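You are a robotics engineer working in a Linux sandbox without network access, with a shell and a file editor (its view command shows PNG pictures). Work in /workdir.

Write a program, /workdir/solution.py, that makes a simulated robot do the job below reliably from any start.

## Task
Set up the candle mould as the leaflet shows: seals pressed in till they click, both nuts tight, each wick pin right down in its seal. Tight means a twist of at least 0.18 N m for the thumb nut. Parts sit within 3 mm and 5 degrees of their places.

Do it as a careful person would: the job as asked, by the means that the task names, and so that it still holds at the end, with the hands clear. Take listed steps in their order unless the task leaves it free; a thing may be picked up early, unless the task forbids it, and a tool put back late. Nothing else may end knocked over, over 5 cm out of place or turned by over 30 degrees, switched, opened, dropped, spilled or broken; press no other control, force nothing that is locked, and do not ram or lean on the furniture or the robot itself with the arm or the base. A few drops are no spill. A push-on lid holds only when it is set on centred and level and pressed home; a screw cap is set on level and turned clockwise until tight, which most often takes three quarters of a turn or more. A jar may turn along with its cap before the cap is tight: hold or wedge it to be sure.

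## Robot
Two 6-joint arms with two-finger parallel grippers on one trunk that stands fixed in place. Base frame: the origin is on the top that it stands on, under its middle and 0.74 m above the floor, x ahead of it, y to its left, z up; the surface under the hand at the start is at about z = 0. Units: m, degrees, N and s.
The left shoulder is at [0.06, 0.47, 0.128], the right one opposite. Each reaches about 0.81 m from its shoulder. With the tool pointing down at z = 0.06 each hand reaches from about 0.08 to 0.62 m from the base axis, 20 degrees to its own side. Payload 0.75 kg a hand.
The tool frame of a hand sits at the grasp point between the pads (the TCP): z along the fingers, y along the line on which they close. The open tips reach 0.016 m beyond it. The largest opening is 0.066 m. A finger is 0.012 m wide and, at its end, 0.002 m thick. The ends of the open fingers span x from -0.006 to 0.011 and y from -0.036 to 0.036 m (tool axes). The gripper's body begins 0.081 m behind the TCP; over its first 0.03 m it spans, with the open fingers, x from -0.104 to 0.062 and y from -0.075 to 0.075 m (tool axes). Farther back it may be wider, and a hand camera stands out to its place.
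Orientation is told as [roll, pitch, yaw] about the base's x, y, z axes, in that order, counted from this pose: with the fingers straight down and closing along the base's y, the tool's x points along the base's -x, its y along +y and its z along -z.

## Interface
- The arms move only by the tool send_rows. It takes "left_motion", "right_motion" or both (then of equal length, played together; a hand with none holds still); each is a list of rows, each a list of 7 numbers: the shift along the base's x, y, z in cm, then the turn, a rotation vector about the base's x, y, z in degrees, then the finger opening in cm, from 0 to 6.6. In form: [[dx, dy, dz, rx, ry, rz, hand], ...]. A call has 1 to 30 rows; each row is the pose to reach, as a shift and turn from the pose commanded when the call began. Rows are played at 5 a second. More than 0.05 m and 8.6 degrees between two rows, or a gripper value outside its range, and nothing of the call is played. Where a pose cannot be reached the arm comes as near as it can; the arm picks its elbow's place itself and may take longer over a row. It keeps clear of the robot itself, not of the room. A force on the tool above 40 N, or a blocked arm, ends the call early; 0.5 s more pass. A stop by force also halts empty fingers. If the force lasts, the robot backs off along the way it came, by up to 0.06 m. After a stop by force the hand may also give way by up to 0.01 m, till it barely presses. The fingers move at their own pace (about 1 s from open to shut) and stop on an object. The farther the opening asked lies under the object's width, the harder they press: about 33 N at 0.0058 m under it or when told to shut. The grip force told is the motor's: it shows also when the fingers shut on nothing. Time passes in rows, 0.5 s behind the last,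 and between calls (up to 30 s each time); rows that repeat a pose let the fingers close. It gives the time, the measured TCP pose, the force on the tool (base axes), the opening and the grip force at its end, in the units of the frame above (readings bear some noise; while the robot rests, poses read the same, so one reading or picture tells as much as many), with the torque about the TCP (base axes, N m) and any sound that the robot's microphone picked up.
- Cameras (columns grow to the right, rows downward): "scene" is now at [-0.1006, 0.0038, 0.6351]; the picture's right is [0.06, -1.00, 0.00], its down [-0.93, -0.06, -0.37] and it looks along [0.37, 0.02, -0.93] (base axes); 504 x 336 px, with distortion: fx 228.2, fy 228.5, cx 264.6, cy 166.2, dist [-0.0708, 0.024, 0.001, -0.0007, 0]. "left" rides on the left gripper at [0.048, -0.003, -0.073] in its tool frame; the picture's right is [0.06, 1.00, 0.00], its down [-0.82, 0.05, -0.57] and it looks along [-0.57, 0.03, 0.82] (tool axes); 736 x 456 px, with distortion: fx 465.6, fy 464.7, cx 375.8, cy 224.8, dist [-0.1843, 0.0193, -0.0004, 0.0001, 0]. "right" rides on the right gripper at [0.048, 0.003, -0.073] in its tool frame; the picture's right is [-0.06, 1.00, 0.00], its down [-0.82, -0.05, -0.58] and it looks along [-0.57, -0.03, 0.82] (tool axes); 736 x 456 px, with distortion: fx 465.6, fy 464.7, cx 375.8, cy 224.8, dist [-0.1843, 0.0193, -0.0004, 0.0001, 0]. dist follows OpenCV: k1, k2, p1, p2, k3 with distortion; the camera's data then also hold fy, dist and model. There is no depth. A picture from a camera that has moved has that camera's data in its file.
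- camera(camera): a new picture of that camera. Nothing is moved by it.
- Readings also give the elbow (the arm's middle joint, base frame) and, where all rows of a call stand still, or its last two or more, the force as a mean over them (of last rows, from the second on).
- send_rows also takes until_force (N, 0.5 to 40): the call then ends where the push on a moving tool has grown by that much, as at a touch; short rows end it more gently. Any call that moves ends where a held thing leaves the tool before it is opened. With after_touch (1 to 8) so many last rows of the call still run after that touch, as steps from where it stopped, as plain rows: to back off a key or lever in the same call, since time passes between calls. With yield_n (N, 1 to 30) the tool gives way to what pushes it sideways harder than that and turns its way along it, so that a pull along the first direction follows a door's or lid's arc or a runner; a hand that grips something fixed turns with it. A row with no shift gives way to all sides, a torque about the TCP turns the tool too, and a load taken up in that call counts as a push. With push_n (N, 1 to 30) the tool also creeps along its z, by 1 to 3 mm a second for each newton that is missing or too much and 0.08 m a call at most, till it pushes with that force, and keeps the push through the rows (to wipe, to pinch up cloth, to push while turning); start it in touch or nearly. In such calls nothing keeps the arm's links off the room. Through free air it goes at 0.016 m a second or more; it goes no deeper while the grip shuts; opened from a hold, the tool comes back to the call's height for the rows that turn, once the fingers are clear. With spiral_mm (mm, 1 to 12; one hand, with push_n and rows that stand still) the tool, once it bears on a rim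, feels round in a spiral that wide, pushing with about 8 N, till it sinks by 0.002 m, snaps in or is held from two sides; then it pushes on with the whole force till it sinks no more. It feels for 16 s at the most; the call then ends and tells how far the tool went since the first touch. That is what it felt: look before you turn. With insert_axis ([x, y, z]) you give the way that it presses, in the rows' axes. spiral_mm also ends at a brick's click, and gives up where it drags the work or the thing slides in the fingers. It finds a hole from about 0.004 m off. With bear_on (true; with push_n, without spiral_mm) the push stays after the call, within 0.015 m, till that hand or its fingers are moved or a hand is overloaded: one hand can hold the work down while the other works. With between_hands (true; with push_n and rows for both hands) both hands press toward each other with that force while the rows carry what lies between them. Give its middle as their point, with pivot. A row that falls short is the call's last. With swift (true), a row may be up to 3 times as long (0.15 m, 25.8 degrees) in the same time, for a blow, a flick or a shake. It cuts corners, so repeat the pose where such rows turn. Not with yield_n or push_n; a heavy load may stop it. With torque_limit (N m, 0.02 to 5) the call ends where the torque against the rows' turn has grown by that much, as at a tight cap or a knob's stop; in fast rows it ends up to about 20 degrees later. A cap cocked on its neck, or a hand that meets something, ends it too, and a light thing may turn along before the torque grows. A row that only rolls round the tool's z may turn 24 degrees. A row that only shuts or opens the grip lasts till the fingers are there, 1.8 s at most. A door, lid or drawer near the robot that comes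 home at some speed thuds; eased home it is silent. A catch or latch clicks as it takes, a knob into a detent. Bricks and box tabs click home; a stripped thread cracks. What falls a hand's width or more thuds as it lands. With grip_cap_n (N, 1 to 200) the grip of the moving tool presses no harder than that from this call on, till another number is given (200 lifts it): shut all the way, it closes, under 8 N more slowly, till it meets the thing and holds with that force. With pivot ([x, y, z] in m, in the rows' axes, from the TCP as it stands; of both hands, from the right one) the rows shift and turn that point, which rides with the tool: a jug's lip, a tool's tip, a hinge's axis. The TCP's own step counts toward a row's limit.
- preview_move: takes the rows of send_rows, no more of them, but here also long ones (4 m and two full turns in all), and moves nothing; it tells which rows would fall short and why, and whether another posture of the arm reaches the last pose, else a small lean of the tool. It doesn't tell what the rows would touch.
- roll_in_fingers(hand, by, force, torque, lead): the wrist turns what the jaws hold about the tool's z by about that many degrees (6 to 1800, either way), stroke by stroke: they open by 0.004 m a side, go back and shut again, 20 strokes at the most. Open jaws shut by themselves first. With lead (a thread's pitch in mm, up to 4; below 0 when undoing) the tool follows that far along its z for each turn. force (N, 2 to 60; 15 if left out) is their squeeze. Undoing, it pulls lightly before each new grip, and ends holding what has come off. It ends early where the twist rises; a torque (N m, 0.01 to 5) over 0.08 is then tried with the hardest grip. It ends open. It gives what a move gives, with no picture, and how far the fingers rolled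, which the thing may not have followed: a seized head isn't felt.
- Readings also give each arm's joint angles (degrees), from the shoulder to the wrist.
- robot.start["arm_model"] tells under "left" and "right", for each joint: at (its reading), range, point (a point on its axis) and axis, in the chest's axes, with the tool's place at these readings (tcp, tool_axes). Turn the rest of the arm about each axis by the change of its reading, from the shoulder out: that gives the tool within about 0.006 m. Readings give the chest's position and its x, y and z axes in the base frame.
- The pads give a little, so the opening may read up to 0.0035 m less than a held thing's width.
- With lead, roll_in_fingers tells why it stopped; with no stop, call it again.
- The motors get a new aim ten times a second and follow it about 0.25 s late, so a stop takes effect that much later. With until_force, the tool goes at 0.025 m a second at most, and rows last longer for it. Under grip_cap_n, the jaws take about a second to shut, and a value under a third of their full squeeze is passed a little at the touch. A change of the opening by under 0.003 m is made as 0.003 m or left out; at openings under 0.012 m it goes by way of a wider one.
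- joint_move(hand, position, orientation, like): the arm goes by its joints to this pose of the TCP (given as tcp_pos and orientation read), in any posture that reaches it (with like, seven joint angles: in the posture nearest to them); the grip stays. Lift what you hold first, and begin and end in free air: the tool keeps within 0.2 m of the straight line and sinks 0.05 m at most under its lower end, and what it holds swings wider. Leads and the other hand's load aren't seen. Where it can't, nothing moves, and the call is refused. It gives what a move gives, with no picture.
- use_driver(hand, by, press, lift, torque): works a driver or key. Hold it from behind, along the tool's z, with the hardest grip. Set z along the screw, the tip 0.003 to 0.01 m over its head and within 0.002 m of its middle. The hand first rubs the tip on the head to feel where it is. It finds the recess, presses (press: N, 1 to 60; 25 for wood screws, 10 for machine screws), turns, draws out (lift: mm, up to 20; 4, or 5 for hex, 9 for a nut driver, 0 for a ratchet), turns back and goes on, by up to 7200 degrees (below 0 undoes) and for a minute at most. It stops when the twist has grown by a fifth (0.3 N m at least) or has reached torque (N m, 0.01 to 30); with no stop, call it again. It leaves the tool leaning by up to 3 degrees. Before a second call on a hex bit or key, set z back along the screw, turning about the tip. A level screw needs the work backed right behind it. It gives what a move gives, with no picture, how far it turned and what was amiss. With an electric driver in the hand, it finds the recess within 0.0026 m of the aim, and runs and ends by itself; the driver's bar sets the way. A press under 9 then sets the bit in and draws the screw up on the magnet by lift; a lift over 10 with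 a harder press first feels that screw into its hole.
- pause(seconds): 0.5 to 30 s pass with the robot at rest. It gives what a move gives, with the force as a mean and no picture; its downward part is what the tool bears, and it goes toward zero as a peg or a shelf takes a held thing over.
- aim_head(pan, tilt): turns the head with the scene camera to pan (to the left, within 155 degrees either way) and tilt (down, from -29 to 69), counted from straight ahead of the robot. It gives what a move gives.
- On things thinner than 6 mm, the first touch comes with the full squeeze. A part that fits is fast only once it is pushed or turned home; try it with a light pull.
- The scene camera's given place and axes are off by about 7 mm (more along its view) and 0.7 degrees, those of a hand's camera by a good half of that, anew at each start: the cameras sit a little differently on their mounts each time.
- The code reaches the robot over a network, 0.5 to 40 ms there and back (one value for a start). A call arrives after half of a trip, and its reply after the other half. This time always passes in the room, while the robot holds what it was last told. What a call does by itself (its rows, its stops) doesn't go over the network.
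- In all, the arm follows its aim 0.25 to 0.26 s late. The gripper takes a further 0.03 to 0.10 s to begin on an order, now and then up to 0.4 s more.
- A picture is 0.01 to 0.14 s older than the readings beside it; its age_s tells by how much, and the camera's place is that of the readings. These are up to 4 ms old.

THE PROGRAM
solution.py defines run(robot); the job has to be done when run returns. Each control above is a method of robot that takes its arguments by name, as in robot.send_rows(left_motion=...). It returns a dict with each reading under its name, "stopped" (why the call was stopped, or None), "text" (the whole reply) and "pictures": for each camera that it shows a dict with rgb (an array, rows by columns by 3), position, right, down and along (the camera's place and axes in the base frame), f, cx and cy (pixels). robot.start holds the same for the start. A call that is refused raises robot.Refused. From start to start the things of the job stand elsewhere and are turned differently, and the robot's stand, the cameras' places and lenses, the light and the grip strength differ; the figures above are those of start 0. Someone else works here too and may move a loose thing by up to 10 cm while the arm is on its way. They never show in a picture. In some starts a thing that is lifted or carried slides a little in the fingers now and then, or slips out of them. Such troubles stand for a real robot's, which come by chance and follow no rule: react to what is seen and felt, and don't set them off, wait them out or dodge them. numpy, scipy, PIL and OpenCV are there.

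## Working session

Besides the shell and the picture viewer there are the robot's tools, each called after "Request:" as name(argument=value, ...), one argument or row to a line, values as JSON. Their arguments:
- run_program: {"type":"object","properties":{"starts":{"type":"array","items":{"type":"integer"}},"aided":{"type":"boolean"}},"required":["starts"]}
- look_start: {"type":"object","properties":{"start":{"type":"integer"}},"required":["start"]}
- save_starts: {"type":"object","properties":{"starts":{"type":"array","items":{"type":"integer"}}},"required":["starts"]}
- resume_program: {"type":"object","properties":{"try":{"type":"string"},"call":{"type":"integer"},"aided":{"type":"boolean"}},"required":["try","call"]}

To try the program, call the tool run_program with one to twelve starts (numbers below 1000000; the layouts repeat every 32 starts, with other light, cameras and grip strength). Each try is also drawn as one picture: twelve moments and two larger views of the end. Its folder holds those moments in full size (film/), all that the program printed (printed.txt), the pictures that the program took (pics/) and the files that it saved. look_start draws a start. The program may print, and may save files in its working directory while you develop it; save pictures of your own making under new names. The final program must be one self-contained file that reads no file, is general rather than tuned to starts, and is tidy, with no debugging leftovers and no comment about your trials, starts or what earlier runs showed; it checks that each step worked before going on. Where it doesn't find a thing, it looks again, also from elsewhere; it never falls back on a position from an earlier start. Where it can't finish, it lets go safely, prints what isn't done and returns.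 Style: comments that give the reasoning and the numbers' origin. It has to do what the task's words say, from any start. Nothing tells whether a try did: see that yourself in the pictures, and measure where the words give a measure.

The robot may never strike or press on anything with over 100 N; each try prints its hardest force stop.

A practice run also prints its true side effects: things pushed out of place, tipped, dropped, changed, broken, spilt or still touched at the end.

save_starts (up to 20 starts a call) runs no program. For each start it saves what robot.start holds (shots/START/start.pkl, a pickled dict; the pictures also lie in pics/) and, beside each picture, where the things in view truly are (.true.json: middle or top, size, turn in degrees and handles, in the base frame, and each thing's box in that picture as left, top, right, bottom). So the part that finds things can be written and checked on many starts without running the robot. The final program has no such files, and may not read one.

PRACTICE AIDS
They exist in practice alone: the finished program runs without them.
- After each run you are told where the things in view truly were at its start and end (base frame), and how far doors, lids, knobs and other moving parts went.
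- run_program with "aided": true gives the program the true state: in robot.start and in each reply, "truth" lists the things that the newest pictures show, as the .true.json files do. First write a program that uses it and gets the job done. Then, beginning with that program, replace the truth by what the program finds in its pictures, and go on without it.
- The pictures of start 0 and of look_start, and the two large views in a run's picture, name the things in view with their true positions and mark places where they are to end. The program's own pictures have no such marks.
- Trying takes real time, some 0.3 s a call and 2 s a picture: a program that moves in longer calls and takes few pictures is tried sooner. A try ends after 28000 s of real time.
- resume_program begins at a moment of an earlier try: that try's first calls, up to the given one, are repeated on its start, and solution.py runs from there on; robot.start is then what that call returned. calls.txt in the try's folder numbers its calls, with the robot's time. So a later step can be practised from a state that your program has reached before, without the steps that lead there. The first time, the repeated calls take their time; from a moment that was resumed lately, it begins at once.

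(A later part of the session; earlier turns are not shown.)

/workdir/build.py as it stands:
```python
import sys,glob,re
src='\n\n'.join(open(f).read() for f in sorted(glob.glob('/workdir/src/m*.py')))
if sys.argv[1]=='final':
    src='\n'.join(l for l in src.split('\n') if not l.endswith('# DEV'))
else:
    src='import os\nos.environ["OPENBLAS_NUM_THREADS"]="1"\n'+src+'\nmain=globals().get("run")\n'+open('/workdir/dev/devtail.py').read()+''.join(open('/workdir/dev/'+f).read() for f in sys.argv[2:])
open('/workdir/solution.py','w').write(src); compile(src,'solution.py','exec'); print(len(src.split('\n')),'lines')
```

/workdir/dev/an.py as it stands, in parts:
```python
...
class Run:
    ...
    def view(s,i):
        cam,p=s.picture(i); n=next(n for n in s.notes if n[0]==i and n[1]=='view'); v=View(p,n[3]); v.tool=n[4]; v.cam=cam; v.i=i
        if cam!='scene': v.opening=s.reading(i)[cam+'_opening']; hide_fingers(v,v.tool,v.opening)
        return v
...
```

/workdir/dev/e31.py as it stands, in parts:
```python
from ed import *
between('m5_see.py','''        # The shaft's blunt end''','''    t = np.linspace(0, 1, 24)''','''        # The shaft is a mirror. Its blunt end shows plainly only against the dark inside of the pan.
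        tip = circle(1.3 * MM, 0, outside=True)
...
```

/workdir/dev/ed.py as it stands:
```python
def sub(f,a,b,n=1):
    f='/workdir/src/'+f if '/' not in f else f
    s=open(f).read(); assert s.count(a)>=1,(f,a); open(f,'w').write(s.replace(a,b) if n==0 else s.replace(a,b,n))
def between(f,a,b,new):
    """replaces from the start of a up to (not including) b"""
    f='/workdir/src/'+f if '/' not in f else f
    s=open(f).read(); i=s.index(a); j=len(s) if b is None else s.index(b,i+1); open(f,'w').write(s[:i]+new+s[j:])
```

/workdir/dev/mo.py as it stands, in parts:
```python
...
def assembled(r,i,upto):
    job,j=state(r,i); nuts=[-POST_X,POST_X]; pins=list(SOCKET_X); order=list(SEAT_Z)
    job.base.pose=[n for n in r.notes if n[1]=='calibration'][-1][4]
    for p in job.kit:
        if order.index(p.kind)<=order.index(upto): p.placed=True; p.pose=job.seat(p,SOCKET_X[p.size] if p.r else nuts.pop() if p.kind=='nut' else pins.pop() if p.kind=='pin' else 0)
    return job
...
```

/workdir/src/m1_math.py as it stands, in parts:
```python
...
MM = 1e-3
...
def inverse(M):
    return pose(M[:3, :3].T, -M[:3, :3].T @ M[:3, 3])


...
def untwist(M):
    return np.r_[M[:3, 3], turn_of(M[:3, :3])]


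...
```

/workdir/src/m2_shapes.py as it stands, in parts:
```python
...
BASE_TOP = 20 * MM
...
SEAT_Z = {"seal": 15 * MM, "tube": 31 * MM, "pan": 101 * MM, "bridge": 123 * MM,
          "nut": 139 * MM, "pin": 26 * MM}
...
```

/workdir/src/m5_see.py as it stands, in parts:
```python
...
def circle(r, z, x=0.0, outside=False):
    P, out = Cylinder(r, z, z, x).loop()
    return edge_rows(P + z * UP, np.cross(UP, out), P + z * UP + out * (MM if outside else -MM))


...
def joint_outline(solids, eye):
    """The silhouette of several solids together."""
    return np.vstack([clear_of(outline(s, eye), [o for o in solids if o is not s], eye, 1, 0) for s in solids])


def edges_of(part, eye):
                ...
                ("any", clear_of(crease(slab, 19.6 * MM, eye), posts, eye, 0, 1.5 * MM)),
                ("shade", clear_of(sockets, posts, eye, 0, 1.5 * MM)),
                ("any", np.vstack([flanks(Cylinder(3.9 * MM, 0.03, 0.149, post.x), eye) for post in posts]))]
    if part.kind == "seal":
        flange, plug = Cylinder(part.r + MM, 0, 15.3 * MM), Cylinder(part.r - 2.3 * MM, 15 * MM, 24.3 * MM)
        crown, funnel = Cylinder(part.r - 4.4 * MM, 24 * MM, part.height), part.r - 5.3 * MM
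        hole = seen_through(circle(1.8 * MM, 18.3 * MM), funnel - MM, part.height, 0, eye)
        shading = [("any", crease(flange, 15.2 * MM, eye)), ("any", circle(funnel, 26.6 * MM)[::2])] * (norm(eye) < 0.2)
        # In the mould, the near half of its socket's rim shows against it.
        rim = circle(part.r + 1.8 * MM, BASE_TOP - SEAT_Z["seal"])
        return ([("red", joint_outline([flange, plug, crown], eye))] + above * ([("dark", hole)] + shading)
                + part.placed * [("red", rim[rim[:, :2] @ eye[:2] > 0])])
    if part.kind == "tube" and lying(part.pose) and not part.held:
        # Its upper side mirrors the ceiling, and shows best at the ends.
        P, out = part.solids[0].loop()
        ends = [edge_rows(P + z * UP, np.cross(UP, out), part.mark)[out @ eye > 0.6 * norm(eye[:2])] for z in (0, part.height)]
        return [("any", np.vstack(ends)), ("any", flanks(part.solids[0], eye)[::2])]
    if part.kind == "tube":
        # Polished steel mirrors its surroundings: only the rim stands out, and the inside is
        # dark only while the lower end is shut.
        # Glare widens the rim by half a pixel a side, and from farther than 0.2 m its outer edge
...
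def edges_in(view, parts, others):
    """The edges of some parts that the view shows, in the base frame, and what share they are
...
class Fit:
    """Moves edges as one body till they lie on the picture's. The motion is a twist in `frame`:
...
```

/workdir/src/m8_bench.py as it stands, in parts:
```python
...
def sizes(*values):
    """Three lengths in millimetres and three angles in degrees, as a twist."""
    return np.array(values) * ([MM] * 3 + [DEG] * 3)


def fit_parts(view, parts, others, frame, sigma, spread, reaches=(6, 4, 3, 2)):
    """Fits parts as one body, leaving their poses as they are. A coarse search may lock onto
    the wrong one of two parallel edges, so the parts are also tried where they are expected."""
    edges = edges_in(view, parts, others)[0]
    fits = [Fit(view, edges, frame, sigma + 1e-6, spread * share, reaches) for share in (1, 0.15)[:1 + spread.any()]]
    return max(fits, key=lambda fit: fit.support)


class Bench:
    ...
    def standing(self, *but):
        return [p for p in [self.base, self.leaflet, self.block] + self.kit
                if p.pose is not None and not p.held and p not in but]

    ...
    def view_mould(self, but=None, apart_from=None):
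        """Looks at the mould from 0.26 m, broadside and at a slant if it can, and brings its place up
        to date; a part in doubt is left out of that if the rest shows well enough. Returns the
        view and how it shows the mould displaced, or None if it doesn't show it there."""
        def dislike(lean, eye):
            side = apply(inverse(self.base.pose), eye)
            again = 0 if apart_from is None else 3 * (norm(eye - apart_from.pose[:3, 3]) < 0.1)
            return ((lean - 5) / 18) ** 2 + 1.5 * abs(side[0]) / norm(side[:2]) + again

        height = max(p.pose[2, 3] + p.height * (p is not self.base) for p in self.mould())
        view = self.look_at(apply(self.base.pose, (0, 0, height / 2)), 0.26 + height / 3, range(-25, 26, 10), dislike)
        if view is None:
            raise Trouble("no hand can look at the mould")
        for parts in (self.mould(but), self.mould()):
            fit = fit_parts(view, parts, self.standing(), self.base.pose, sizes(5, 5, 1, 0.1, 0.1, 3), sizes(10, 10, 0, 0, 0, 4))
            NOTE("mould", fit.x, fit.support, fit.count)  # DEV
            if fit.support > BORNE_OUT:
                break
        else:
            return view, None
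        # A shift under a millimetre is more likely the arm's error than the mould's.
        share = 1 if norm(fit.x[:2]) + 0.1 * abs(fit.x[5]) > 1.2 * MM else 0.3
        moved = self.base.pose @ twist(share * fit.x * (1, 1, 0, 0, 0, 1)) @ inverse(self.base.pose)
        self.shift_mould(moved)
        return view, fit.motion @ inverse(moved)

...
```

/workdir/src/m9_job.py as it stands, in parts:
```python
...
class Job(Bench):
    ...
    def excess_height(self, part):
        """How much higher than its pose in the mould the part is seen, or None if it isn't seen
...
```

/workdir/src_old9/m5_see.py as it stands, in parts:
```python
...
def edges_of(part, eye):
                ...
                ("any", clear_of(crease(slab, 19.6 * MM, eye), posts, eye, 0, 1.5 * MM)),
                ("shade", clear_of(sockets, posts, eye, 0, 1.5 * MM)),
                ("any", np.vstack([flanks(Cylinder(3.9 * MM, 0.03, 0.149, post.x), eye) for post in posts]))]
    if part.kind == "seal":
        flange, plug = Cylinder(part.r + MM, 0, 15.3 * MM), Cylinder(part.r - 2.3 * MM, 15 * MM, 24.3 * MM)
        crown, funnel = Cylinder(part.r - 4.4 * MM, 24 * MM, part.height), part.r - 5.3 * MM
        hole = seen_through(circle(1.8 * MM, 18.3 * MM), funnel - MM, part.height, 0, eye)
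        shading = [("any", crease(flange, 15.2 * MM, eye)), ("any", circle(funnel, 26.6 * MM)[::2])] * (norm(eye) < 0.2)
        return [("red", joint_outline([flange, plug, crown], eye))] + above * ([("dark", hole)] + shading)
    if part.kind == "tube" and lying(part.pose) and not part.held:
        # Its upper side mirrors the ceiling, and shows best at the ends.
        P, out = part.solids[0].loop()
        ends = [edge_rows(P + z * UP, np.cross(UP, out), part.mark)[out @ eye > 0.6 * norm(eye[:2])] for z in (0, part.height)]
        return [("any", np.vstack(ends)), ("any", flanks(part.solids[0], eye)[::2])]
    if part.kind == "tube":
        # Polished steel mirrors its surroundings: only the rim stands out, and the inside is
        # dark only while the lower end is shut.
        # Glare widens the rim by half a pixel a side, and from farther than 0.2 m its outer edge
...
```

```bash
cd /workdir/dev; python3 - <<'EOF'
from ed import *
sub('m5_see.py','''        # In the mould, the near half of its socket's rim shows against it.
        rim = circle(part.r + 1.8 * MM, BASE_TOP - SEAT_Z["seal"])
        return ([("red", joint_outline([flange, plug, crown], eye))] + above * ([("dark", hole)] + shading)
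                + part.placed * [("red", rim[rim[:, :2] @ eye[:2] > 0])])
''','''        return [("red", joint_outline([flange, plug, crown], eye))] + above * ([("dark", hole)] + shading)
''')
sub('m8_bench.py','''def fit_parts(view, parts, others, frame, sigma, spread, reaches=(6, 4, 3, 2)):
    """Fits parts as one body, leaving their poses as they are. A coarse search may lock onto
    the wrong one of two parallel edges, so the parts are also tried where they are expected."""
    edges = edges_in(view, parts, others)[0]
    fits = [Fit(view, edges, frame, sigma + 1e-6, spread * share, reaches) for share in (1, 0.15)[:1 + spread.any()]]
    return max(fits, key=lambda fit: fit.support)
''','''def fit_parts(view, parts, others, frame, sigma, spread, reaches=(6, 4, 3, 2), favour=0.0):
    """Fits parts as one body, leaving their poses as they are. A coarse search may lock onto
    the wrong one of two parallel edges, so the parts are also tried where they are expected;
    that fit is kept unless the other's support is higher by `favour`."""
    edges = edges_in(view, parts, others)[0]
    wide, *near = (Fit(view, edges, frame, sigma + 1e-6, spread * share, reaches) for share in (1, 0.15)[:1 + spread.any()])
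    return near[0] if near and near[0].support + favour > wide.support else wide
''')
sub('m8_bench.py','''            fit = fit_parts(view, parts, self.standing(), self.base.pose, sizes(5, 5, 1, 0.1, 0.1, 3), sizes(10, 10, 0, 0, 0, 4))
''','''            # Under the pan, little shows of the base but the two edges of its front, which look alike.
            fit = fit_parts(view, parts, self.standing(), self.base.pose, sizes(5, 5, 1, 0.1, 0.1, 3), sizes(10, 10, 0, 0, 0, 4),
                            favour=0.15 * (but is not None and but.kind == "pan"))
''')
EOF
python3 an.py 039_start102 205 272 settle | cut -c1-200;  python3 an.py 039_start105 258 304 settle | cut -c1-200
```

```text
206 433s stage 4 (0.5 0.3 0.0|-0.1 0.0 -0.1) [1.8, -2.2, 5.0] 
207 435s stage 0 (0.5 0.7 -1.5|-0.1 -0.2 -0.2) [3.3, -5.1, 13.7] 
212 442s mould (0.1 0.0 -0.2|0.1 0.0 0.1) sup 0.74 n 222
212 442s seated large tube sup 0.91 n 52 (-0.0 0.2 -0.4|0.1 0.1 0.0)
== 215 446s plan pan cost 1.8 True right 0 [ 0.3  -0.03  0.1 ]
217 450s measure pan flip 0 sup 0.88 n 206 moved (0.0 0.3 0.0|0.0 0.0 -0.0) no truth
217 450s measure pan flip 3 sup 0.62 n 218 moved (-0.0 1.2 0.5|-0.0 -0.0 180.0) no truth
220 455s grip pan short 0.2 F 33
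224 465s grasp sup 0.51 n 136 (0.8 1.5 2.3|1.3 0.7 0.1) no truth
224 465s grasp sup 0.89 n 163 (-0.1 -0.1 5.7|-0.0 1.1 0.2) no truth
224 465s local sup 0.00 n 0 (0.0 0.0 0.0|-0.0 0.0 -0.0)
225 465s gone 0.57 w 0.08 (-0.4 0.2 -0.0|0.0 0.0 -0.2)
230 473s stage 45 (-0.0 -0.4 0.3|-0.2 0.2 -0.1) [11.0, 21.6, 1.3] 
231 473s grasp sup 0.49 n 163 (0.9 1.7 1.7|1.2 0.3 0.0) no truth
231 473s grasp sup 0.90 n 192 (0.2 -0.1 5.1|-0.2 0.6 0.0) no truth
232 476s stage 23 (0.2 -0.6 1.7|-0.1 -0.1 -0.2) [10.1, 19.2, 0.9] 
233 480s stage 0 (0.0 -0.2 5.8|0.5 -0.1 -0.1) [-4.1, -9.2, 10.1] 
== 236 484s plan pan cost 0.0 True right 0 [ 0.3  -0.03  0.1 ]
238 486s grasp sup 0.90 n 192 (-0.0 -0.0 -0.1|-0.2 0.1 -0.0) no truth
238 486s grasp sup 0.90 n 192 (-0.0 -0.0 -0.1|-0.2 0.1 -0.0) no truth
238 486s local sup 0.00 n 0 (0.0 0.0 0.0|-0.0 0.0 -0.0)
239 486s gone 0.59 w 0.08 (-0.2 0.1 -0.0|0.0 0.0 -0.2)
244 495s stage 45 (-0.3 -0.0 -0.6|-0.1 0.2 -0.2) [2.4, 6.8, 4.2] 
245 495s grasp sup 0.90 n 192 (-0.2 0.0 0.2|0.0 2.9 -0.0) no truth
245 495s grasp sup 0.90 n 205 (-0.2 0.1 0.2|0.2 2.8 -0.0) no truth
249 504s mould (0.3 0.3 -0.7|0.1 -0.0 -0.1) sup 0.76 n 275
== 252 510s plan pan cost 0.0 True right 0 [ 0.3  -0.03  0.1 ]
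254 514s grasp sup 0.90 n 205 (0.0 0.0 0.0|0.1 -0.0 -0.0) no truth
254 514s grasp sup 0.90 n 205 (0.0 0.0 0.0|0.1 -0.0 -0.0) no truth
254 514s local sup 0.00 n 0 (0.0 -0.0 -0.0|-0.0 -0.0 -0.0)
255 514s gone 0.58 w 0.08 (-0.4 0.1 -0.0|0.0 0.0 -0.3)
260 523s stage 45 (0.0 0.0 3.8|0.7 -0.4 -0.2) [8.9, 19.8, 3.3] 
261 523s grasp sup 0.90 n 205 (-0.1 0.1 0.1|0.1 0.7 0.0) no truth
261 523s grasp sup 0.90 n 205 (-0.1 0.1 0.1|0.1 0.7 0.0) no truth
262 526s stage 23 (0.0 0.6 1.3|0.5 -0.2 -0.0) [2.8, 5.8, 3.5] 
263 530s stage 0 (-0.2 0.5 0.6|0.5 -0.2 -0.0) [7.1, 11.6, 14.0] 
268 536s mould (0.3 3.1 0.3|0.0 0.0 0.7) sup 0.50 n 82
268 536s seated pan sup 0.90 n 213 (-3.6 -0.5 -0.4|0.1 -0.3 -0.6)
== 270 536s plan bridge cost 0.9 True right 0 [ 0.3  -0.03  0.12]
272 539s measure bridge flip 0 sup 0.96 n 90 moved (1.1 -0.5 -0.5|-0.0 -0.0 -0.2) no truth
272 539s measure bridge flip 3 sup 0.74 n 90 moved (1.1 -1.2 -0.0|0.0 -0.0 179.9) no truth
== 259 682s plan bridge cost 2.1 True right 10 [0.32 0.02 0.12]
261 686s measure bridge flip 0 sup 0.92 n 94 moved (-1.0 -0.5 -0.6|-0.0 -0.0 -0.0) no truth
261 686s measure bridge flip 3 sup 0.72 n 94 moved (-1.0 -1.6 0.0|0.0 0.0 180.0) no truth
265 692s grip bridge short 0.6 F 33
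268 699s grasp sup 0.84 n 86 (-0.5 -0.7 -0.2|0.1 0.1 0.1) no truth
268 699s grasp sup 0.84 n 88 (-0.5 -0.7 -0.1|0.3 0.1 0.1) no truth
268 699s local sup 0.84 n 24 (-3.6 -0.3 0.6|-0.0 0.0 0.0)
269 699s gone 0.54 w 0.03 (-5.1 0.3 0.0|-0.0 -0.0 0.0)
274 707s stage 23 (-1.0 0.1 4.5|0.4 -0.1 -0.6) [11.7, 19.2, 6.9] 
== 277 711s plan bridge cost 7.1 False right 10 [0.2  0.01 0.  ]
279 716s grasp sup 0.83 n 88 (-0.1 -0.1 0.1|0.2 -0.1 -0.0) no truth
279 716s grasp sup 0.83 n 88 (-0.1 -0.1 0.1|0.4 -0.1 -0.0) no truth
284 726s stage 0 (0.4 -1.3 -2.2|-0.2 -0.1 -0.1) [-0.2, 1.9, 7.2] 
== 290 735s plan bridge cost 1.3 True left 0 [0.32 0.02 0.12]
293 740s measure bridge flip 0 sup 0.88 n 98 moved (0.5 -2.6 0.1|0.0 -0.0 -0.2) no truth
293 740s measure bridge flip 3 sup 0.64 n 102 moved (0.5 -1.9 0.6|0.0 -0.0 179.8) no truth
299 751s grip bridge short 0.6 F 34
302 756s grasp sup 0.98 n 77 (-0.1 -0.5 -0.1|-0.0 -0.1 0.0) no truth
302 756s grasp sup 0.98 n 75 (-0.1 -0.5 -0.1|-0.0 -0.1 0.0) no truth
302 756s local sup 0.94 n 35 (-3.6 1.3 0.5|0.0 0.0 0.0)
```

```bash
cd /workdir; python3 build.py dev; cd dev; python3 - <<'EOF'
from mo import *
for s in (100,104,106,107,110):
    r=Run(f'039_start{s}'); n=next(n for n in r.notes if n[1]=='seated' and n[2]=='pan'); job=assembled(r,n[0],'pan'); view=r.view(n[0])
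    job.look_at=lambda *a:view
    print(s,job.excess_height(job.kit[6]),untwist(inverse([n for n in r.notes if n[1]=='calibration'][-1][4])@job.base.pose)[:3]*1000)
EOF
```

```text
2452 lines
100 7.901139517832575e-05 [-0.06 -0.08  0.  ]
104 0.0004190229558271246 [-0.04 -0.18  0.  ]
106 0.00022035967817372727 [ 0.07 -0.13 -0.  ]
107 0.00022201060647179411 [ 0.19 -0.07  0.  ]
110 0.00035039460123432114 [-0.02 -0.1  -0.  ]
```

Request:
run_program(
  starts=[112,113,114,115,116,117,118,119,120,121,122,123],
)

```text
start 112: the program ran to its end; ended at 1978 s after 898 calls; force stops 0; side effects: none; picture: runs/040_start112/film.png
truly, at the start (base frame, m): small mould tube middle [0.1, -0.064, 0.038], turned -41.0 degrees; medium mould tube middle [0.357, 0.404, 0.038], turned -145.0 degrees; large mould tube middle [0.056, 0.105, 0.038], turned 174.0 degrees; pouring pan middle [0.069, -0.254, 0.011], turned 59.0 degrees; wick bridge middle [0.314, -0.265, 0.008], turned -96.0 degrees; wick pin middle [0.385, 0.335, 0.072], turned -90.0 degrees; wick pin middle [0.386, 0.29, 0.072], turned -90.0 degrees; wick pin middle [0.386, 0.245, 0.072], turned -90.0 degrees; small seal middle [0.225, 0.292, 0.014], turned -73.0 degrees; medium seal middle [0.266, 0.385, 0.014], turned 112.0 degrees; large seal middle [0.271, 0.223, 0.014], turned -68.0 degrees; thumb nut middle [0.369, -0.077, 0.008], turned 117.0 degrees; thumb nut middle [0.448, -0.23, 0.008], turned 95.0 degrees; mould base middle [0.255, 0.02, 0.076], turned -90.0 degrees; mould leaflet middle [0.566, 0.026, 0.133], turned -93.0 degrees; amber pane middle [0.335, -0.51, 0.044], turned 0.0 degrees
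truly, at the end (base frame, m): small mould tube middle [0.255, 0.076, 0.069], turned -101.0 degrees; medium mould tube middle [0.255, 0.027, 0.069], turned 179.0 degrees; large mould tube middle [0.255, -0.03, 0.069], turned -115.0 degrees; pouring pan middle [0.255, 0.02, 0.112], turned -90.0 degrees; wick bridge middle [0.255, 0.019, 0.131], turned -90.0 degrees; wick pin middle [0.385, 0.335, 0.072], turned -90.0 degrees; wick pin middle [0.386, 0.29, 0.072], turned -90.0 degrees; wick pin middle [0.386, 0.245, 0.072], turned -90.0 degrees; small seal middle [0.255, 0.076, 0.029], turned -68.0 degrees; medium seal middle [0.255, 0.027, 0.029], turned 49.0 degrees; large seal middle [0.255, -0.03, 0.029], turned -130.0 degrees; thumb nut middle [0.255, -0.078, 0.148], turned 19.0 degrees; thumb nut middle [0.368, 0.11, 0.014], turned -61.0 degrees; amber pane middle [0.335, -0.51, 0.044], turned 0.0 degrees; grooved post middle [0.205, -0.511, 0.055], turned 90.0 degrees; amber pane middle [0.335, -0.558, 0.044], turned 0.0 degrees
  [272] stopped in row 9 (right hand): the held thing left the tool; the commanded pose is now the measured one
bridge: the right arm was stopped
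The bridge has slipped out of the fingers.
  [409] stopped in row 6 (left hand): the held thing left the tool; the commanded pose is now the measured one
nut: the left arm was stopped
The nut has slipped out of the fingers.
nut: no grip gets the nut to its seat
Stopped: the nut could not be put in. Steps not done: nut, tightening, pin.
real 3932 cpu 577 calls 899

start 113: the program ran to its end; ended at 1161 s after 646 calls; force stops 1, the hardest at 47 N; side effects: none; picture: runs/040_start113/film.png
truly, at the start (base frame, m): small mould tube middle [0.442, -0.083, 0.038], turned -30.0 degrees; medium mould tube middle [0.164, -0.002, 0.038], turned -71.0 degrees; large mould tube middle [0.416, 0.052, 0.038], turned 19.0 degrees; pouring pan middle [0.094, -0.226, 0.011], turned 42.0 degrees; wick bridge middle [0.301, -0.275, 0.008], turned -110.0 degrees; wick pin middle [0.436, 0.334, 0.072], turned -90.0 degrees; wick pin middle [0.436, 0.29, 0.072], turned -90.0 degrees; wick pin middle [0.436, 0.244, 0.072], turned -90.0 degrees; small seal middle [0.177, 0.232, 0.014], turned 81.0 degrees; medium seal middle [0.079, 0.312, 0.014], turned -151.0 degrees; large seal middle [0.183, 0.149, 0.014], turned 14.0 degrees; thumb nut middle [0.388, -0.178, 0.008], turned 116.0 degrees; thumb nut middle [0.426, -0.231, 0.008], turned -111.0 degrees; mould base middle [0.305, 0.02, 0.076], turned -90.0 degrees; mould leaflet middle [0.608, -0.063, 0.133], turned -95.0 degrees
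truly, at the end (base frame, m): small mould tube middle [0.305, 0.076, 0.069], turned -7.0 degrees; medium mould tube middle [0.305, 0.027, 0.069], turned -167.0 degrees; large mould tube middle [0.305, -0.03, 0.069], turned 1.0 degrees; pouring pan middle [0.305, 0.02, 0.112], turned -90.0 degrees; wick bridge middle [0.305, 0.02, 0.131], turned -90.0 degrees; wick pin middle [0.305, -0.031, 0.093], turned -119.0 degrees; wick pin middle [0.304, 0.027, 0.092], turned -116.0 degrees; wick pin middle [0.305, 0.075, 0.092], turned -60.0 degrees; small seal middle [0.305, 0.076, 0.029], turned 26.0 degrees; medium seal middle [0.305, 0.027, 0.029], turned 134.0 degrees; large seal middle [0.305, -0.03, 0.029], turned 38.0 degrees; thumb nut middle [0.305, -0.078, 0.147], turned 107.0 degrees; thumb nut middle [0.305, 0.118, 0.147], turned 60.0 degrees; grooved post middle [0.255, -0.511, 0.055], turned 90.0 degrees; grooved post middle [0.255, -0.557, 0.055], turned 90.0 degrees; amber pane middle [0.385, -0.51, 0.044], turned 0.0 degrees
  [239] stopped in row 5 (right hand): the force on the tool passed its limit at 47 N (the readings are from after the stop); the commanded pose is now the me
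bridge: the right arm was stopped
bridge: the bridge was not where it had been seen
The mould is set up.
real 3032 cpu 146 calls 647

start 114: the program ran to its end; ended at 1361 s after 763 calls; force stops 0; side effects: none; picture: runs/040_start114/film.png
truly, at the start (base frame, m): small mould tube middle [0.384, -0.027, 0.038], turned 87.0 degrees; medium mould tube middle [0.378, 0.384, 0.038], turned -108.0 degrees; large mould tube middle [0.067, 0.202, 0.038], turned -98.0 degrees; pouring pan middle [0.07, -0.142, 0.011], turned -168.0 degrees; wick bridge middle [0.278, -0.273, 0.008], turned -98.0 degrees; wick pin middle [0.386, 0.285, 0.072], turned -90.0 degrees; wick pin middle [0.386, 0.24, 0.072], turned -90.0 degrees; wick pin middle [0.386, 0.195, 0.072], turned -90.0 degrees; small seal middle [0.308, 0.241, 0.014], turned -22.0 degrees; medium seal middle [0.21, 0.396, 0.014], turned 107.0 degrees; large seal middle [0.126, 0.042, 0.014], turned 77.0 degrees; thumb nut middle [0.38, -0.203, 0.008], turned 7.0 degrees; thumb nut middle [0.418, -0.357, 0.008], turned -48.0 degrees; mould base middle [0.255, -0.03, 0.076], turned -90.0 degrees; mould leaflet middle [0.542, 0.007, 0.133], turned -84.0 degrees
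truly, at the end (base frame, m): small mould tube middle [0.255, 0.026, 0.069], turned 99.0 degrees; medium mould tube middle [0.255, -0.023, 0.069], turned -174.0 degrees; large mould tube middle [0.255, -0.079, 0.069], turned -44.0 degrees; pouring pan middle [0.255, -0.03, 0.112], turned -90.0 degrees; wick bridge middle [0.255, -0.03, 0.131], turned -90.0 degrees; wick pin middle [0.255, -0.023, 0.092], turned -114.0 degrees; wick pin middle [0.255, 0.026, 0.092], turned -40.0 degrees; wick pin middle [0.255, -0.08, 0.092], turned -76.0 degrees; small seal middle [0.255, 0.026, 0.029], turned 76.0 degrees; medium seal middle [0.255, -0.023, 0.029], turned 15.0 degrees; large seal middle [0.255, -0.08, 0.029], turned 140.0 degrees; thumb nut middle [0.255, -0.128, 0.147], turned -14.0 degrees; thumb nut middle [0.255, 0.068, 0.147], turned -105.0 degrees; amber pane middle [0.335, -0.56, 0.044], turned 0.0 degrees; grooved post middle [0.205, -0.561, 0.055], turned 90.0 degrees; amber pane middle [0.335, -0.608, 0.044], turned 0.0 degrees
bridge: the bridge needs another grip
pin: the pin does not sit right
The mould is set up.
real 3538 cpu 163 calls 764

start 115: the program ran to its end; ended at 1140 s after 619 calls; force stops 0; side effects: none; picture: runs/040_start115/film.png
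truly, at the start (base frame, m): small mould tube middle [0.415, 0.059, 0.038], turned 167.0 degrees; medium mould tube middle [0.124, -0.023, 0.038], turned -32.0 degrees; large mould tube middle [0.534, 0.3, 0.038], turned -96.0 degrees; pouring pan middle [0.151, -0.268, 0.011], turned -66.0 degrees; wick bridge middle [0.331, -0.296, 0.008], turned -93.0 degrees; wick pin middle [0.436, 0.284, 0.072], turned -90.0 degrees; wick pin middle [0.436, 0.24, 0.072], turned -90.0 degrees; wick pin middle [0.436, 0.194, 0.072], turned -90.0 degrees; small seal middle [0.307, 0.168, 0.014], turned -155.0 degrees; medium seal middle [0.06, 0.229, 0.014], turned 31.0 degrees; large seal middle [0.128, 0.157, 0.014], turned 96.0 degrees; thumb nut middle [0.431, -0.133, 0.008], turned -147.0 degrees; thumb nut middle [0.381, -0.269, 0.008], turned 118.0 degrees; mould base middle [0.305, -0.03, 0.076], turned -90.0 degrees; mould leaflet middle [0.584, -0.006, 0.133], turned -89.0 degrees; grooved post middle [0.255, -0.561, 0.055], turned 90.0 degrees
truly, at the end (base frame, m): small mould tube middle [0.305, 0.026, 0.069], turned 125.0 degrees; medium mould tube middle [0.304, -0.023, 0.069], turned -117.0 degrees; large mould tube middle [0.304, -0.08, 0.069], turned -156.0 degrees; pouring pan middle [0.304, -0.031, 0.112], turned -90.0 degrees; wick bridge middle [0.304, -0.031, 0.131], turned -90.0 degrees; wick pin middle [0.304, -0.081, 0.092], turned -120.0 degrees; wick pin middle [0.304, -0.024, 0.092], turned -102.0 degrees; wick pin middle [0.305, 0.025, 0.092], turned -41.0 degrees; small seal middle [0.305, 0.026, 0.029], turned 79.0 degrees; medium seal middle [0.304, -0.023, 0.029], turned -138.0 degrees; large seal middle [0.304, -0.08, 0.029], turned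 140.0 degrees; thumb nut middle [0.304, -0.128, 0.147], turned -178.0 degrees; thumb nut middle [0.305, 0.068, 0.147], turned -94.0 degrees; grooved post middle [0.255, -0.561, 0.055], turned 90.0 degrees; grooved post middle [0.255, -0.607, 0.055], turned 90.0 degrees; amber pane middle [0.385, -0.56, 0.044], turned 0.0 degrees
The mould is set up.
real 3018 cpu 111 calls 620

start 116: the program ran to its end; ended at 1210 s after 665 calls; force stops 0; side effects: none; picture: runs/040_start116/film.png
truly, at the start (base frame, m): small mould tube middle [0.18, -0.104, 0.038], turned 65.0 degrees; medium mould tube middle [0.517, 0.297, 0.038], turned -65.0 degrees; large mould tube middle [0.127, 0.263, 0.038], turned 81.0 degrees; pouring pan middle [0.174, -0.274, 0.011], turned 103.0 degrees; wick bridge middle [0.317, -0.297, 0.008], turned -66.0 degrees; wick pin middle [0.436, 0.285, 0.072], turned -90.0 degrees; wick pin middle [0.436, 0.24, 0.072], turned -90.0 degrees; wick pin middle [0.436, 0.195, 0.072], turned -90.0 degrees; small seal middle [0.35, 0.294, 0.014], turned -113.0 degrees; medium seal middle [0.239, 0.359, 0.014], turned -125.0 degrees; large seal middle [0.282, 0.197, 0.014], turned 105.0 degrees; thumb nut middle [0.397, -0.059, 0.008], turned -20.0 degrees; thumb nut middle [0.413, -0.317, 0.008], turned -3.0 degrees; mould base middle [0.305, -0.03, 0.076], turned -90.0 degrees; mould leaflet middle [0.587, -0.016, 0.133], turned -86.0 degrees; grooved post middle [0.255, -0.561, 0.055], turned 90.0 degrees
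truly, at the end (base frame, m): small mould tube middle [0.305, 0.026, 0.069], turned 59.0 degrees; medium mould tube middle [0.305, -0.023, 0.069], turned -137.0 degrees; large mould tube middle [0.305, -0.08, 0.069], turned 152.0 degrees; pouring pan middle [0.305, -0.03, 0.112], turned -90.0 degrees; wick bridge middle [0.305, -0.03, 0.131], turned -90.0 degrees; wick pin middle [0.304, -0.08, 0.092], turned -103.0 degrees; wick pin middle [0.305, -0.023, 0.092], turned -109.0 degrees; wick pin middle [0.305, 0.025, 0.092], turned -39.0 degrees; small seal middle [0.305, 0.026, 0.029], turned 32.0 degrees; medium seal middle [0.305, -0.023, 0.029], turned -157.0 degrees; large seal middle [0.305, -0.08, 0.029], turned 23.0 degrees; thumb nut middle [0.305, 0.068, 0.147], turned -70.0 degrees; thumb nut middle [0.305, -0.128, 0.147], turned -15.0 degrees; grooved post middle [0.255, -0.561, 0.055], turned 90.0 degrees; amber pane middle [0.385, -0.56, 0.044], turned 0.0 degrees; grooved post middle [0.255, -0.607, 0.055], turned 90.0 degrees
large seal: the large seal was not where it had been seen
The mould is set up.
real 3260 cpu 180 calls 666

start 117: the program ran to its end; ended at 1090 s after 605 calls; force stops 0; side effects: none; picture: runs/040_start117/film.png
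truly, at the start (base frame, m): small mould tube middle [0.161, -0.004, 0.038], turned -28.0 degrees; medium mould tube middle [0.266, 0.252, 0.038], turned -64.0 degrees; large mould tube middle [0.36, 0.346, 0.038], turned 128.0 degrees; pouring pan middle [0.224, -0.216, 0.011], turned -112.0 degrees; wick bridge middle [0.325, -0.179, 0.008], turned -93.0 degrees; wick pin middle [0.435, 0.385, 0.072], turned -90.0 degrees; wick pin middle [0.436, 0.34, 0.072], turned -90.0 degrees; wick pin middle [0.436, 0.295, 0.072], turned -90.0 degrees; small seal middle [0.352, 0.24, 0.014], turned -37.0 degrees; medium seal middle [0.327, 0.492, 0.014], turned -66.0 degrees; large seal middle [0.422, 0.14, 0.014], turned -78.0 degrees; thumb nut middle [0.41, -0.082, 0.008], turned 3.0 degrees; thumb nut middle [0.471, -0.157, 0.008], turned -140.0 degrees; mould base middle [0.305, 0.07, 0.076], turned -90.0 degrees; mould leaflet middle [0.599, 0.104, 0.133], turned -88.0 degrees
truly, at the end (base frame, m): small mould tube middle [0.304, 0.126, 0.069], turned -110.0 degrees; medium mould tube middle [0.304, 0.078, 0.069], turned -99.0 degrees; large mould tube middle [0.304, 0.021, 0.069], turned 63.0 degrees; pouring pan middle [0.304, 0.07, 0.112], turned -90.0 degrees; wick bridge middle [0.304, 0.07, 0.131], turned -90.0 degrees; wick pin middle [0.304, 0.077, 0.092], turned -123.0 degrees; wick pin middle [0.304, 0.126, 0.092], turned -74.0 degrees; wick pin middle [0.304, 0.02, 0.092], turned 58.0 degrees; small seal middle [0.304, 0.126, 0.029], turned -141.0 degrees; medium seal middle [0.304, 0.077, 0.029], turned -132.0 degrees; large seal middle [0.305, 0.02, 0.029], turned -133.0 degrees; thumb nut middle [0.305, -0.028, 0.147], turned 3.0 degrees;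 thumb nut middle [0.303, 0.168, 0.147], turned 22.0 degrees; grooved post middle [0.255, -0.461, 0.055], turned 90.0 degrees; grooved post middle [0.255, -0.507, 0.055], turned 90.0 degrees; grooved post middle [0.255, -0.553, 0.055], turned 90.0 degrees
The mould is set up.
real 3028 cpu 122 calls 606

start 118: the program ran to its end; ended at 1184 s after 638 calls; force stops 0; side effects: none; picture: runs/040_start118/film.png
truly, at the start (base frame, m): small mould tube middle [0.336, 0.151, 0.038], turned -123.0 degrees; medium mould tube middle [0.186, 0.015, 0.038], turned -17.0 degrees; large mould tube middle [0.254, 0.31, 0.038], turned 115.0 degrees; pouring pan middle [0.17, -0.203, 0.011], turned -83.0 degrees; wick bridge middle [0.382, -0.335, 0.008], turned -94.0 degrees; wick pin middle [0.436, 0.284, 0.072], turned -90.0 degrees; wick pin middle [0.436, 0.24, 0.072], turned -90.0 degrees; wick pin middle [0.436, 0.194, 0.072], turned -90.0 degrees; small seal middle [0.268, 0.201, 0.014], turned 137.0 degrees; medium seal middle [0.153, 0.299, 0.014], turned -27.0 degrees; large seal middle [0.154, 0.094, 0.014], turned -167.0 degrees; thumb nut middle [0.427, -0.078, 0.008], turned -178.0 degrees; thumb nut middle [0.433, -0.36, 0.008], turned -159.0 degrees; mould base middle [0.305, -0.03, 0.076], turned -90.0 degrees; mould leaflet middle [0.613, -0.021, 0.133], turned -86.0 degrees
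truly, at the end (base frame, m): small mould tube middle [0.303, 0.026, 0.069], turned -152.0 degrees; medium mould tube middle [0.304, -0.023, 0.069], turned -65.0 degrees; large mould tube middle [0.304, -0.079, 0.069], turned 31.0 degrees; pouring pan middle [0.304, -0.029, 0.112], turned -90.0 degrees; wick bridge middle [0.303, -0.03, 0.131], turned -89.0 degrees; wick pin middle [0.304, -0.08, 0.092], turned -112.0 degrees; wick pin middle [0.303, -0.023, 0.092], turned -105.0 degrees; wick pin middle [0.303, 0.026, 0.092], turned -44.0 degrees; small seal middle [0.303, 0.026, 0.029], turned -171.0 degrees; medium seal middle [0.304, -0.023, 0.029], turned -27.0 degrees; large seal middle [0.304, -0.08, 0.029], turned -142.0 degrees; thumb nut middle [0.305, -0.128, 0.147], turned 152.0 degrees; thumb nut middle [0.303, 0.068, 0.147], turned 4.0 degrees; grooved post middle [0.255, -0.561, 0.055], turned 90.0 degrees; grooved post middle [0.255, -0.607, 0.055], turned 90.0 degrees; amber pane middle [0.385, -0.56, 0.044], turned 0.0 degrees
The mould is set up.
real 3117 cpu 142 calls 639

start 119: the program ran to its end; ended at 1173 s after 629 calls; force stops 0; side effects: none; picture: runs/040_start119/film.png
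truly, at the start (base frame, m): small mould tube middle [0.365, 0.176, 0.038], turned 11.0 degrees; medium mould tube middle [0.352, 0.352, 0.038], turned -40.0 degrees; large mould tube middle [0.279, 0.335, 0.038], turned -96.0 degrees; pouring pan middle [0.419, -0.38, 0.011], turned 83.0 degrees; wick bridge middle [0.287, -0.274, 0.008], turned -65.0 degrees; wick pin middle [0.436, 0.285, 0.072], turned -90.0 degrees; wick pin middle [0.436, 0.24, 0.072], turned -90.0 degrees; wick pin middle [0.436, 0.195, 0.072], turned -90.0 degrees; small seal middle [0.191, 0.29, 0.014], turned -92.0 degrees; medium seal middle [0.289, 0.262, 0.014], turned 86.0 degrees; large seal middle [0.397, 0.028, 0.014], turned 4.0 degrees; thumb nut middle [0.448, -0.172, 0.008], turned -155.0 degrees; thumb nut middle [0.543, -0.317, 0.008], turned 132.0 degrees; mould base middle [0.305, -0.03, 0.076], turned -90.0 degrees; mould leaflet middle [0.613, -0.045, 0.133], turned -92.0 degrees
truly, at the end (base frame, m): small mould tube middle [0.305, 0.026, 0.069], turned -67.0 degrees; medium mould tube middle [0.305, -0.023, 0.069], turned -104.0 degrees; large mould tube middle [0.305, -0.08, 0.069], turned -96.0 degrees; pouring pan middle [0.305, -0.03, 0.112], turned -90.0 degrees; wick bridge middle [0.305, -0.031, 0.131], turned -90.0 degrees; wick pin middle [0.305, -0.08, 0.092], turned -109.0 degrees; wick pin middle [0.304, -0.023, 0.092], turned -100.0 degrees; wick pin middle [0.305, 0.025, 0.092], turned -39.0 degrees; small seal middle [0.305, 0.026, 0.029], turned -112.0 degrees; medium seal middle [0.305, -0.023, 0.029], turned 79.0 degrees; large seal middle [0.305, -0.08, 0.029], turned -39.0 degrees; thumb nut middle [0.305, -0.128, 0.147], turned -177.0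 degrees; thumb nut middle [0.305, 0.068, 0.147], turned -88.0 degrees; grooved post middle [0.255, -0.561, 0.055], turned 90.0 degrees; amber pane middle [0.385, -0.56, 0.044], turned 0.0 degrees; grooved post middle [0.255, -0.607, 0.055], turned 90.0 degrees
  [231] stopped in row 6 (right hand): the held thing left the tool; the commanded pose is now the measured one
bridge: the right arm was stopped
The bridge has slipped out of the fingers.
The mould is set up.
real 2979 cpu 147 calls 630

start 120: the program ran to its end; ended at 1214 s after 673 calls; force stops 1, the hardest at 40 N; side effects: none; picture: runs/040_start120/film.png
truly, at the start (base frame, m): small mould tube middle [0.182, 0.02, 0.038], turned 173.0 degrees; medium mould tube middle [0.203, -0.051, 0.038], turned -103.0 degrees; large mould tube middle [0.305, 0.171, 0.038], turned 152.0 degrees; pouring pan middle [0.182, -0.268, 0.011], turned -52.0 degrees; wick bridge middle [0.33, -0.285, 0.008], turned -83.0 degrees; wick pin middle [0.436, 0.285, 0.072], turned -90.0 degrees; wick pin middle [0.436, 0.24, 0.072], turned -90.0 degrees; wick pin middle [0.436, 0.195, 0.072], turned -90.0 degrees; small seal middle [0.165, 0.244, 0.014], turned 52.0 degrees; medium seal middle [0.278, 0.355, 0.014], turned -45.0 degrees; large seal middle [0.1, 0.106, 0.014], turned 48.0 degrees; thumb nut middle [0.433, -0.153, 0.008], turned 53.0 degrees; thumb nut middle [0.518, -0.337, 0.008], turned -4.0 degrees; mould base middle [0.305, -0.03, 0.076], turned -90.0 degrees; mould leaflet middle [0.592, -0.042, 0.133], turned -88.0 degrees
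truly, at the end (base frame, m): small mould tube middle [0.305, 0.026, 0.069], turned 118.0 degrees; medium mould tube middle [0.305, -0.023, 0.069], turned -105.0 degrees; large mould tube middle [0.305, -0.08, 0.069], turned 121.0 degrees; pouring pan middle [0.305, -0.03, 0.112], turned -90.0 degrees; wick bridge middle [0.305, -0.031, 0.131], turned -90.0 degrees; wick pin middle [0.305, 0.025, 0.092], turned -58.0 degrees; wick pin middle [0.305, -0.081, 0.093], turned 148.0 degrees; wick pin middle [0.305, -0.024, 0.092], turned -14.0 degrees; small seal middle [0.305, 0.026, 0.029], turned 70.0 degrees; medium seal middle [0.305, -0.023, 0.029], turned -75.0 degrees; large seal middle [0.305, -0.08, 0.029], turned 111.0 degrees; thumb nut middle [0.305, -0.128, 0.147], turned 29.0 degrees; thumb nut middle [0.305, 0.068, 0.147], turned -149.0 degrees; grooved post middle [0.255, -0.561, 0.055], turned 90.0 degrees; amber pane middle [0.385, -0.56, 0.044], turned 0.0 degrees; grooved post middle [0.255, -0.607, 0.055], turned 90.0 degrees
  [103] stopped in row 10 (left hand): the force on the tool passed its limit at 40 N (the readings are from after the stop); the commanded pose is now the me
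The mould is set up.
real 3274 cpu 122 calls 674

start 121: the program ran to its end; ended at 1132 s after 633 calls; force stops 0; side effects: none; picture: runs/040_start121/film.png
truly, at the start (base frame, m): small mould tube middle [0.462, 0.096, 0.038], turned 153.0 degrees; medium mould tube middle [0.168, 0.233, 0.038], turned 96.0 degrees; large mould tube middle [0.232, 0.383, 0.038], turned 7.0 degrees; pouring pan middle [0.128, 0.047, 0.011], turned -104.0 degrees; wick bridge middle [0.293, -0.182, 0.008], turned -65.0 degrees; wick pin middle [0.436, 0.384, 0.072], turned -90.0 degrees; wick pin middle [0.436, 0.34, 0.072], turned -90.0 degrees; wick pin middle [0.436, 0.294, 0.072], turned -90.0 degrees; small seal middle [0.424, 0.219, 0.014], turned 161.0 degrees; medium seal middle [0.412, 0.492, 0.014], turned 84.0 degrees; large seal middle [0.251, 0.248, 0.014], turned -78.0 degrees; thumb nut middle [0.455, -0.033, 0.008], turned 102.0 degrees; thumb nut middle [0.438, -0.193, 0.008], turned -58.0 degrees; grooved post middle [0.255, -0.461, 0.055], turned 90.0 degrees; grooved post middle [0.255, -0.507, 0.055], turned 90.0 degrees; grooved post middle [0.255, -0.553, 0.055], turned 90.0 degrees
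truly, at the end (base frame, m): small mould tube middle [0.304, 0.126, 0.069], turned -134.0 degrees; medium mould tube middle [0.304, 0.077, 0.069], turned 97.0 degrees; large mould tube middle [0.305, 0.021, 0.069], turned -50.0 degrees; pouring pan middle [0.305, 0.071, 0.112], turned -89.0 degrees; wick bridge middle [0.304, 0.07, 0.131], turned -89.0 degrees; wick pin middle [0.305, 0.02, 0.093], turned -118.0 degrees; wick pin middle [0.304, 0.077, 0.092], turned -127.0 degrees; wick pin middle [0.304, 0.126, 0.092], turned -59.0 degrees; small seal middle [0.304, 0.126, 0.029], turned 147.0 degrees; medium seal middle [0.304, 0.077, 0.029], turned 69.0 degrees; large seal middle [0.305, 0.02, 0.029], turned -39.0 degrees; thumb nut middle [0.303, 0.168, 0.147], turned 74.0 degrees; thumb nut middle [0.306, -0.028, 0.147], turned -67.0 degrees; grooved post middle [0.255, -0.461, 0.055], turned 90.0 degrees; grooved post middle [0.255, -0.507, 0.055], turned 90.0 degrees; grooved post middle [0.255, -0.553, 0.055], turned 90.0 degrees
bridge: the bridge was not where it had been seen
The mould is set up.
real 3036 cpu 155 calls 634

start 122: the program ran to its end; ended at 1194 s after 690 calls; force stops 0; side effects: none; picture: runs/040_start122/film.png
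truly, at the start (base frame, m): small mould tube middle [0.468, -0.033, 0.038], turned 26.0 degrees; medium mould tube middle [0.199, 0.138, 0.038], turned -4.0 degrees; large mould tube middle [0.319, 0.325, 0.038], turned -167.0 degrees; pouring pan middle [0.201, -0.268, 0.011], turned 26.0 degrees; wick bridge middle [0.423, -0.241, 0.008], turned -62.0 degrees; wick pin middle [0.435, 0.385, 0.072], turned -90.0 degrees; wick pin middle [0.436, 0.34, 0.072], turned -90.0 degrees; wick pin middle [0.436, 0.295, 0.072], turned -90.0 degrees; small seal middle [0.164, 0.258, 0.014], turned -106.0 degrees; medium seal middle [0.275, 0.429, 0.014], turned 30.0 degrees; large seal middle [0.128, 0.087, 0.014], turned 171.0 degrees; thumb nut middle [0.468, 0.045, 0.008], turned -144.0 degrees; thumb nut middle [0.304, -0.102, 0.008], turned 102.0 degrees; mould base middle [0.305, 0.07, 0.076], turned -90.0 degrees; mould leaflet middle [0.607, 0.048, 0.133], turned -90.0 degrees; amber pane middle [0.385, -0.46, 0.044], turned 0.0 degrees
truly, at the end (base frame, m): small mould tube middle [0.304, 0.126, 0.069], turned 43.0 degrees; medium mould tube middle [0.304, 0.078, 0.069], turned -6.0 degrees; large mould tube middle [0.305, 0.021, 0.069], turned 139.0 degrees; pouring pan middle [0.304, 0.071, 0.112], turned -90.0 degrees; wick bridge middle [0.305, 0.07, 0.131], turned -90.0 degrees; wick pin middle [0.304, 0.02, 0.092], turned -122.0 degrees; wick pin middle [0.304, 0.126, 0.092], turned -84.0 degrees; wick pin middle [0.304, 0.077, 0.092], turned 113.0 degrees; small seal middle [0.304, 0.126, 0.029], turned -93.0 degrees; medium seal middle [0.304, 0.077, 0.029], turned -18.0 degrees; large seal middle [0.305, 0.02, 0.029], turned -176.0 degrees;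 thumb nut middle [0.304, 0.168, 0.147], turned 163.0 degrees; thumb nut middle [0.305, -0.028, 0.147], turned -180.0 degrees; grooved post middle [0.255, -0.461, 0.055], turned 90.0 degrees; grooved post middle [0.255, -0.507, 0.055], turned 90.0 degrees; grooved post middle [0.255, -0.553, 0.055], turned 90.0 degrees
nut: the nut is not on the axis of the hand's roll
The mould is set up.
real 3112 cpu 135 calls 691

start 123: the program ran to its end; ended at 1472 s after 875 calls; force stops 0; side effects: none; picture: runs/040_start123/film.png
truly, at the start (base frame, m): small mould tube middle [0.406, 0.094, 0.038], turned -139.0 degrees; medium mould tube middle [0.42, 0.199, 0.038], turned 86.0 degrees; large mould tube middle [0.364, 0.508, 0.038], turned 25.0 degrees; pouring pan middle [0.192, -0.236, 0.011], turned -95.0 degrees; wick bridge middle [0.382, -0.232, 0.008], turned -86.0 degrees; wick pin middle [0.435, 0.385, 0.072], turned -90.0 degrees; wick pin middle [0.436, 0.34, 0.072], turned -90.0 degrees; wick pin middle [0.436, 0.295, 0.072], turned -90.0 degrees; small seal middle [0.151, 0.278, 0.014], turned -51.0 degrees; medium seal middle [0.34, 0.403, 0.014], turned -136.0 degrees; large seal middle [0.14, 0.186, 0.014], turned -77.0 degrees; thumb nut middle [0.475, -0.083, 0.008], turned -48.0 degrees; thumb nut middle [0.444, -0.201, 0.008], turned -175.0 degrees; mould base middle [0.305, 0.07, 0.076], turned -90.0 degrees; mould leaflet middle [0.594, 0.171, 0.133], turned -89.0 degrees
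truly, at the end (base frame, m): small mould tube middle [0.305, 0.127, 0.068], turned 175.0 degrees; medium mould tube middle [0.306, 0.077, 0.068], turned 59.0 degrees; large mould tube middle [0.308, 0.02, 0.068], turned -63.0 degrees; pouring pan middle [0.306, 0.071, 0.112], turned -88.0 degrees; wick bridge middle [0.306, 0.071, 0.131], turned -88.0 degrees; wick pin middle [0.306, 0.078, 0.092], turned -125.0 degrees; wick pin middle [0.305, 0.128, 0.092], turned -76.0 degrees; wick pin middle [0.308, 0.021, 0.092], turned 51.0 degrees; small seal middle [0.305, 0.127, 0.028], turned -25.0 degrees; medium seal middle [0.306, 0.078, 0.028], turned 140.0 degrees; large seal middle [0.308, 0.021, 0.028], turned -41.0 degrees; thumb nut middle [0.309, -0.027, 0.147], turned -44.0 degrees; thumb nut middle [0.304, 0.169, 0.146], turned 109.0 degrees; grooved post middle [0.255, -0.461, 0.055], turned 90.0 degrees; grooved post middle [0.255, -0.507, 0.055], turned 90.0 degrees; grooved post middle [0.255, -0.553, 0.055], turned 90.0 degrees
  [350] stopped in row 5 (right hand): the held thing left the tool; the commanded pose is now the measured one
nut: the right arm was stopped
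The nut has slipped out of the fingers.
nut: the nut was not where it had been seen
  [562] heard pop
  [591] heard pop
  [597] heard pop
  [602] heard pop
  [611] heard pop
  [644] heard pop
  [685] heard pop
  [732] heard pop
  [769] heard pop
The mould is set up.
real 4809 cpu 150 calls 876
```

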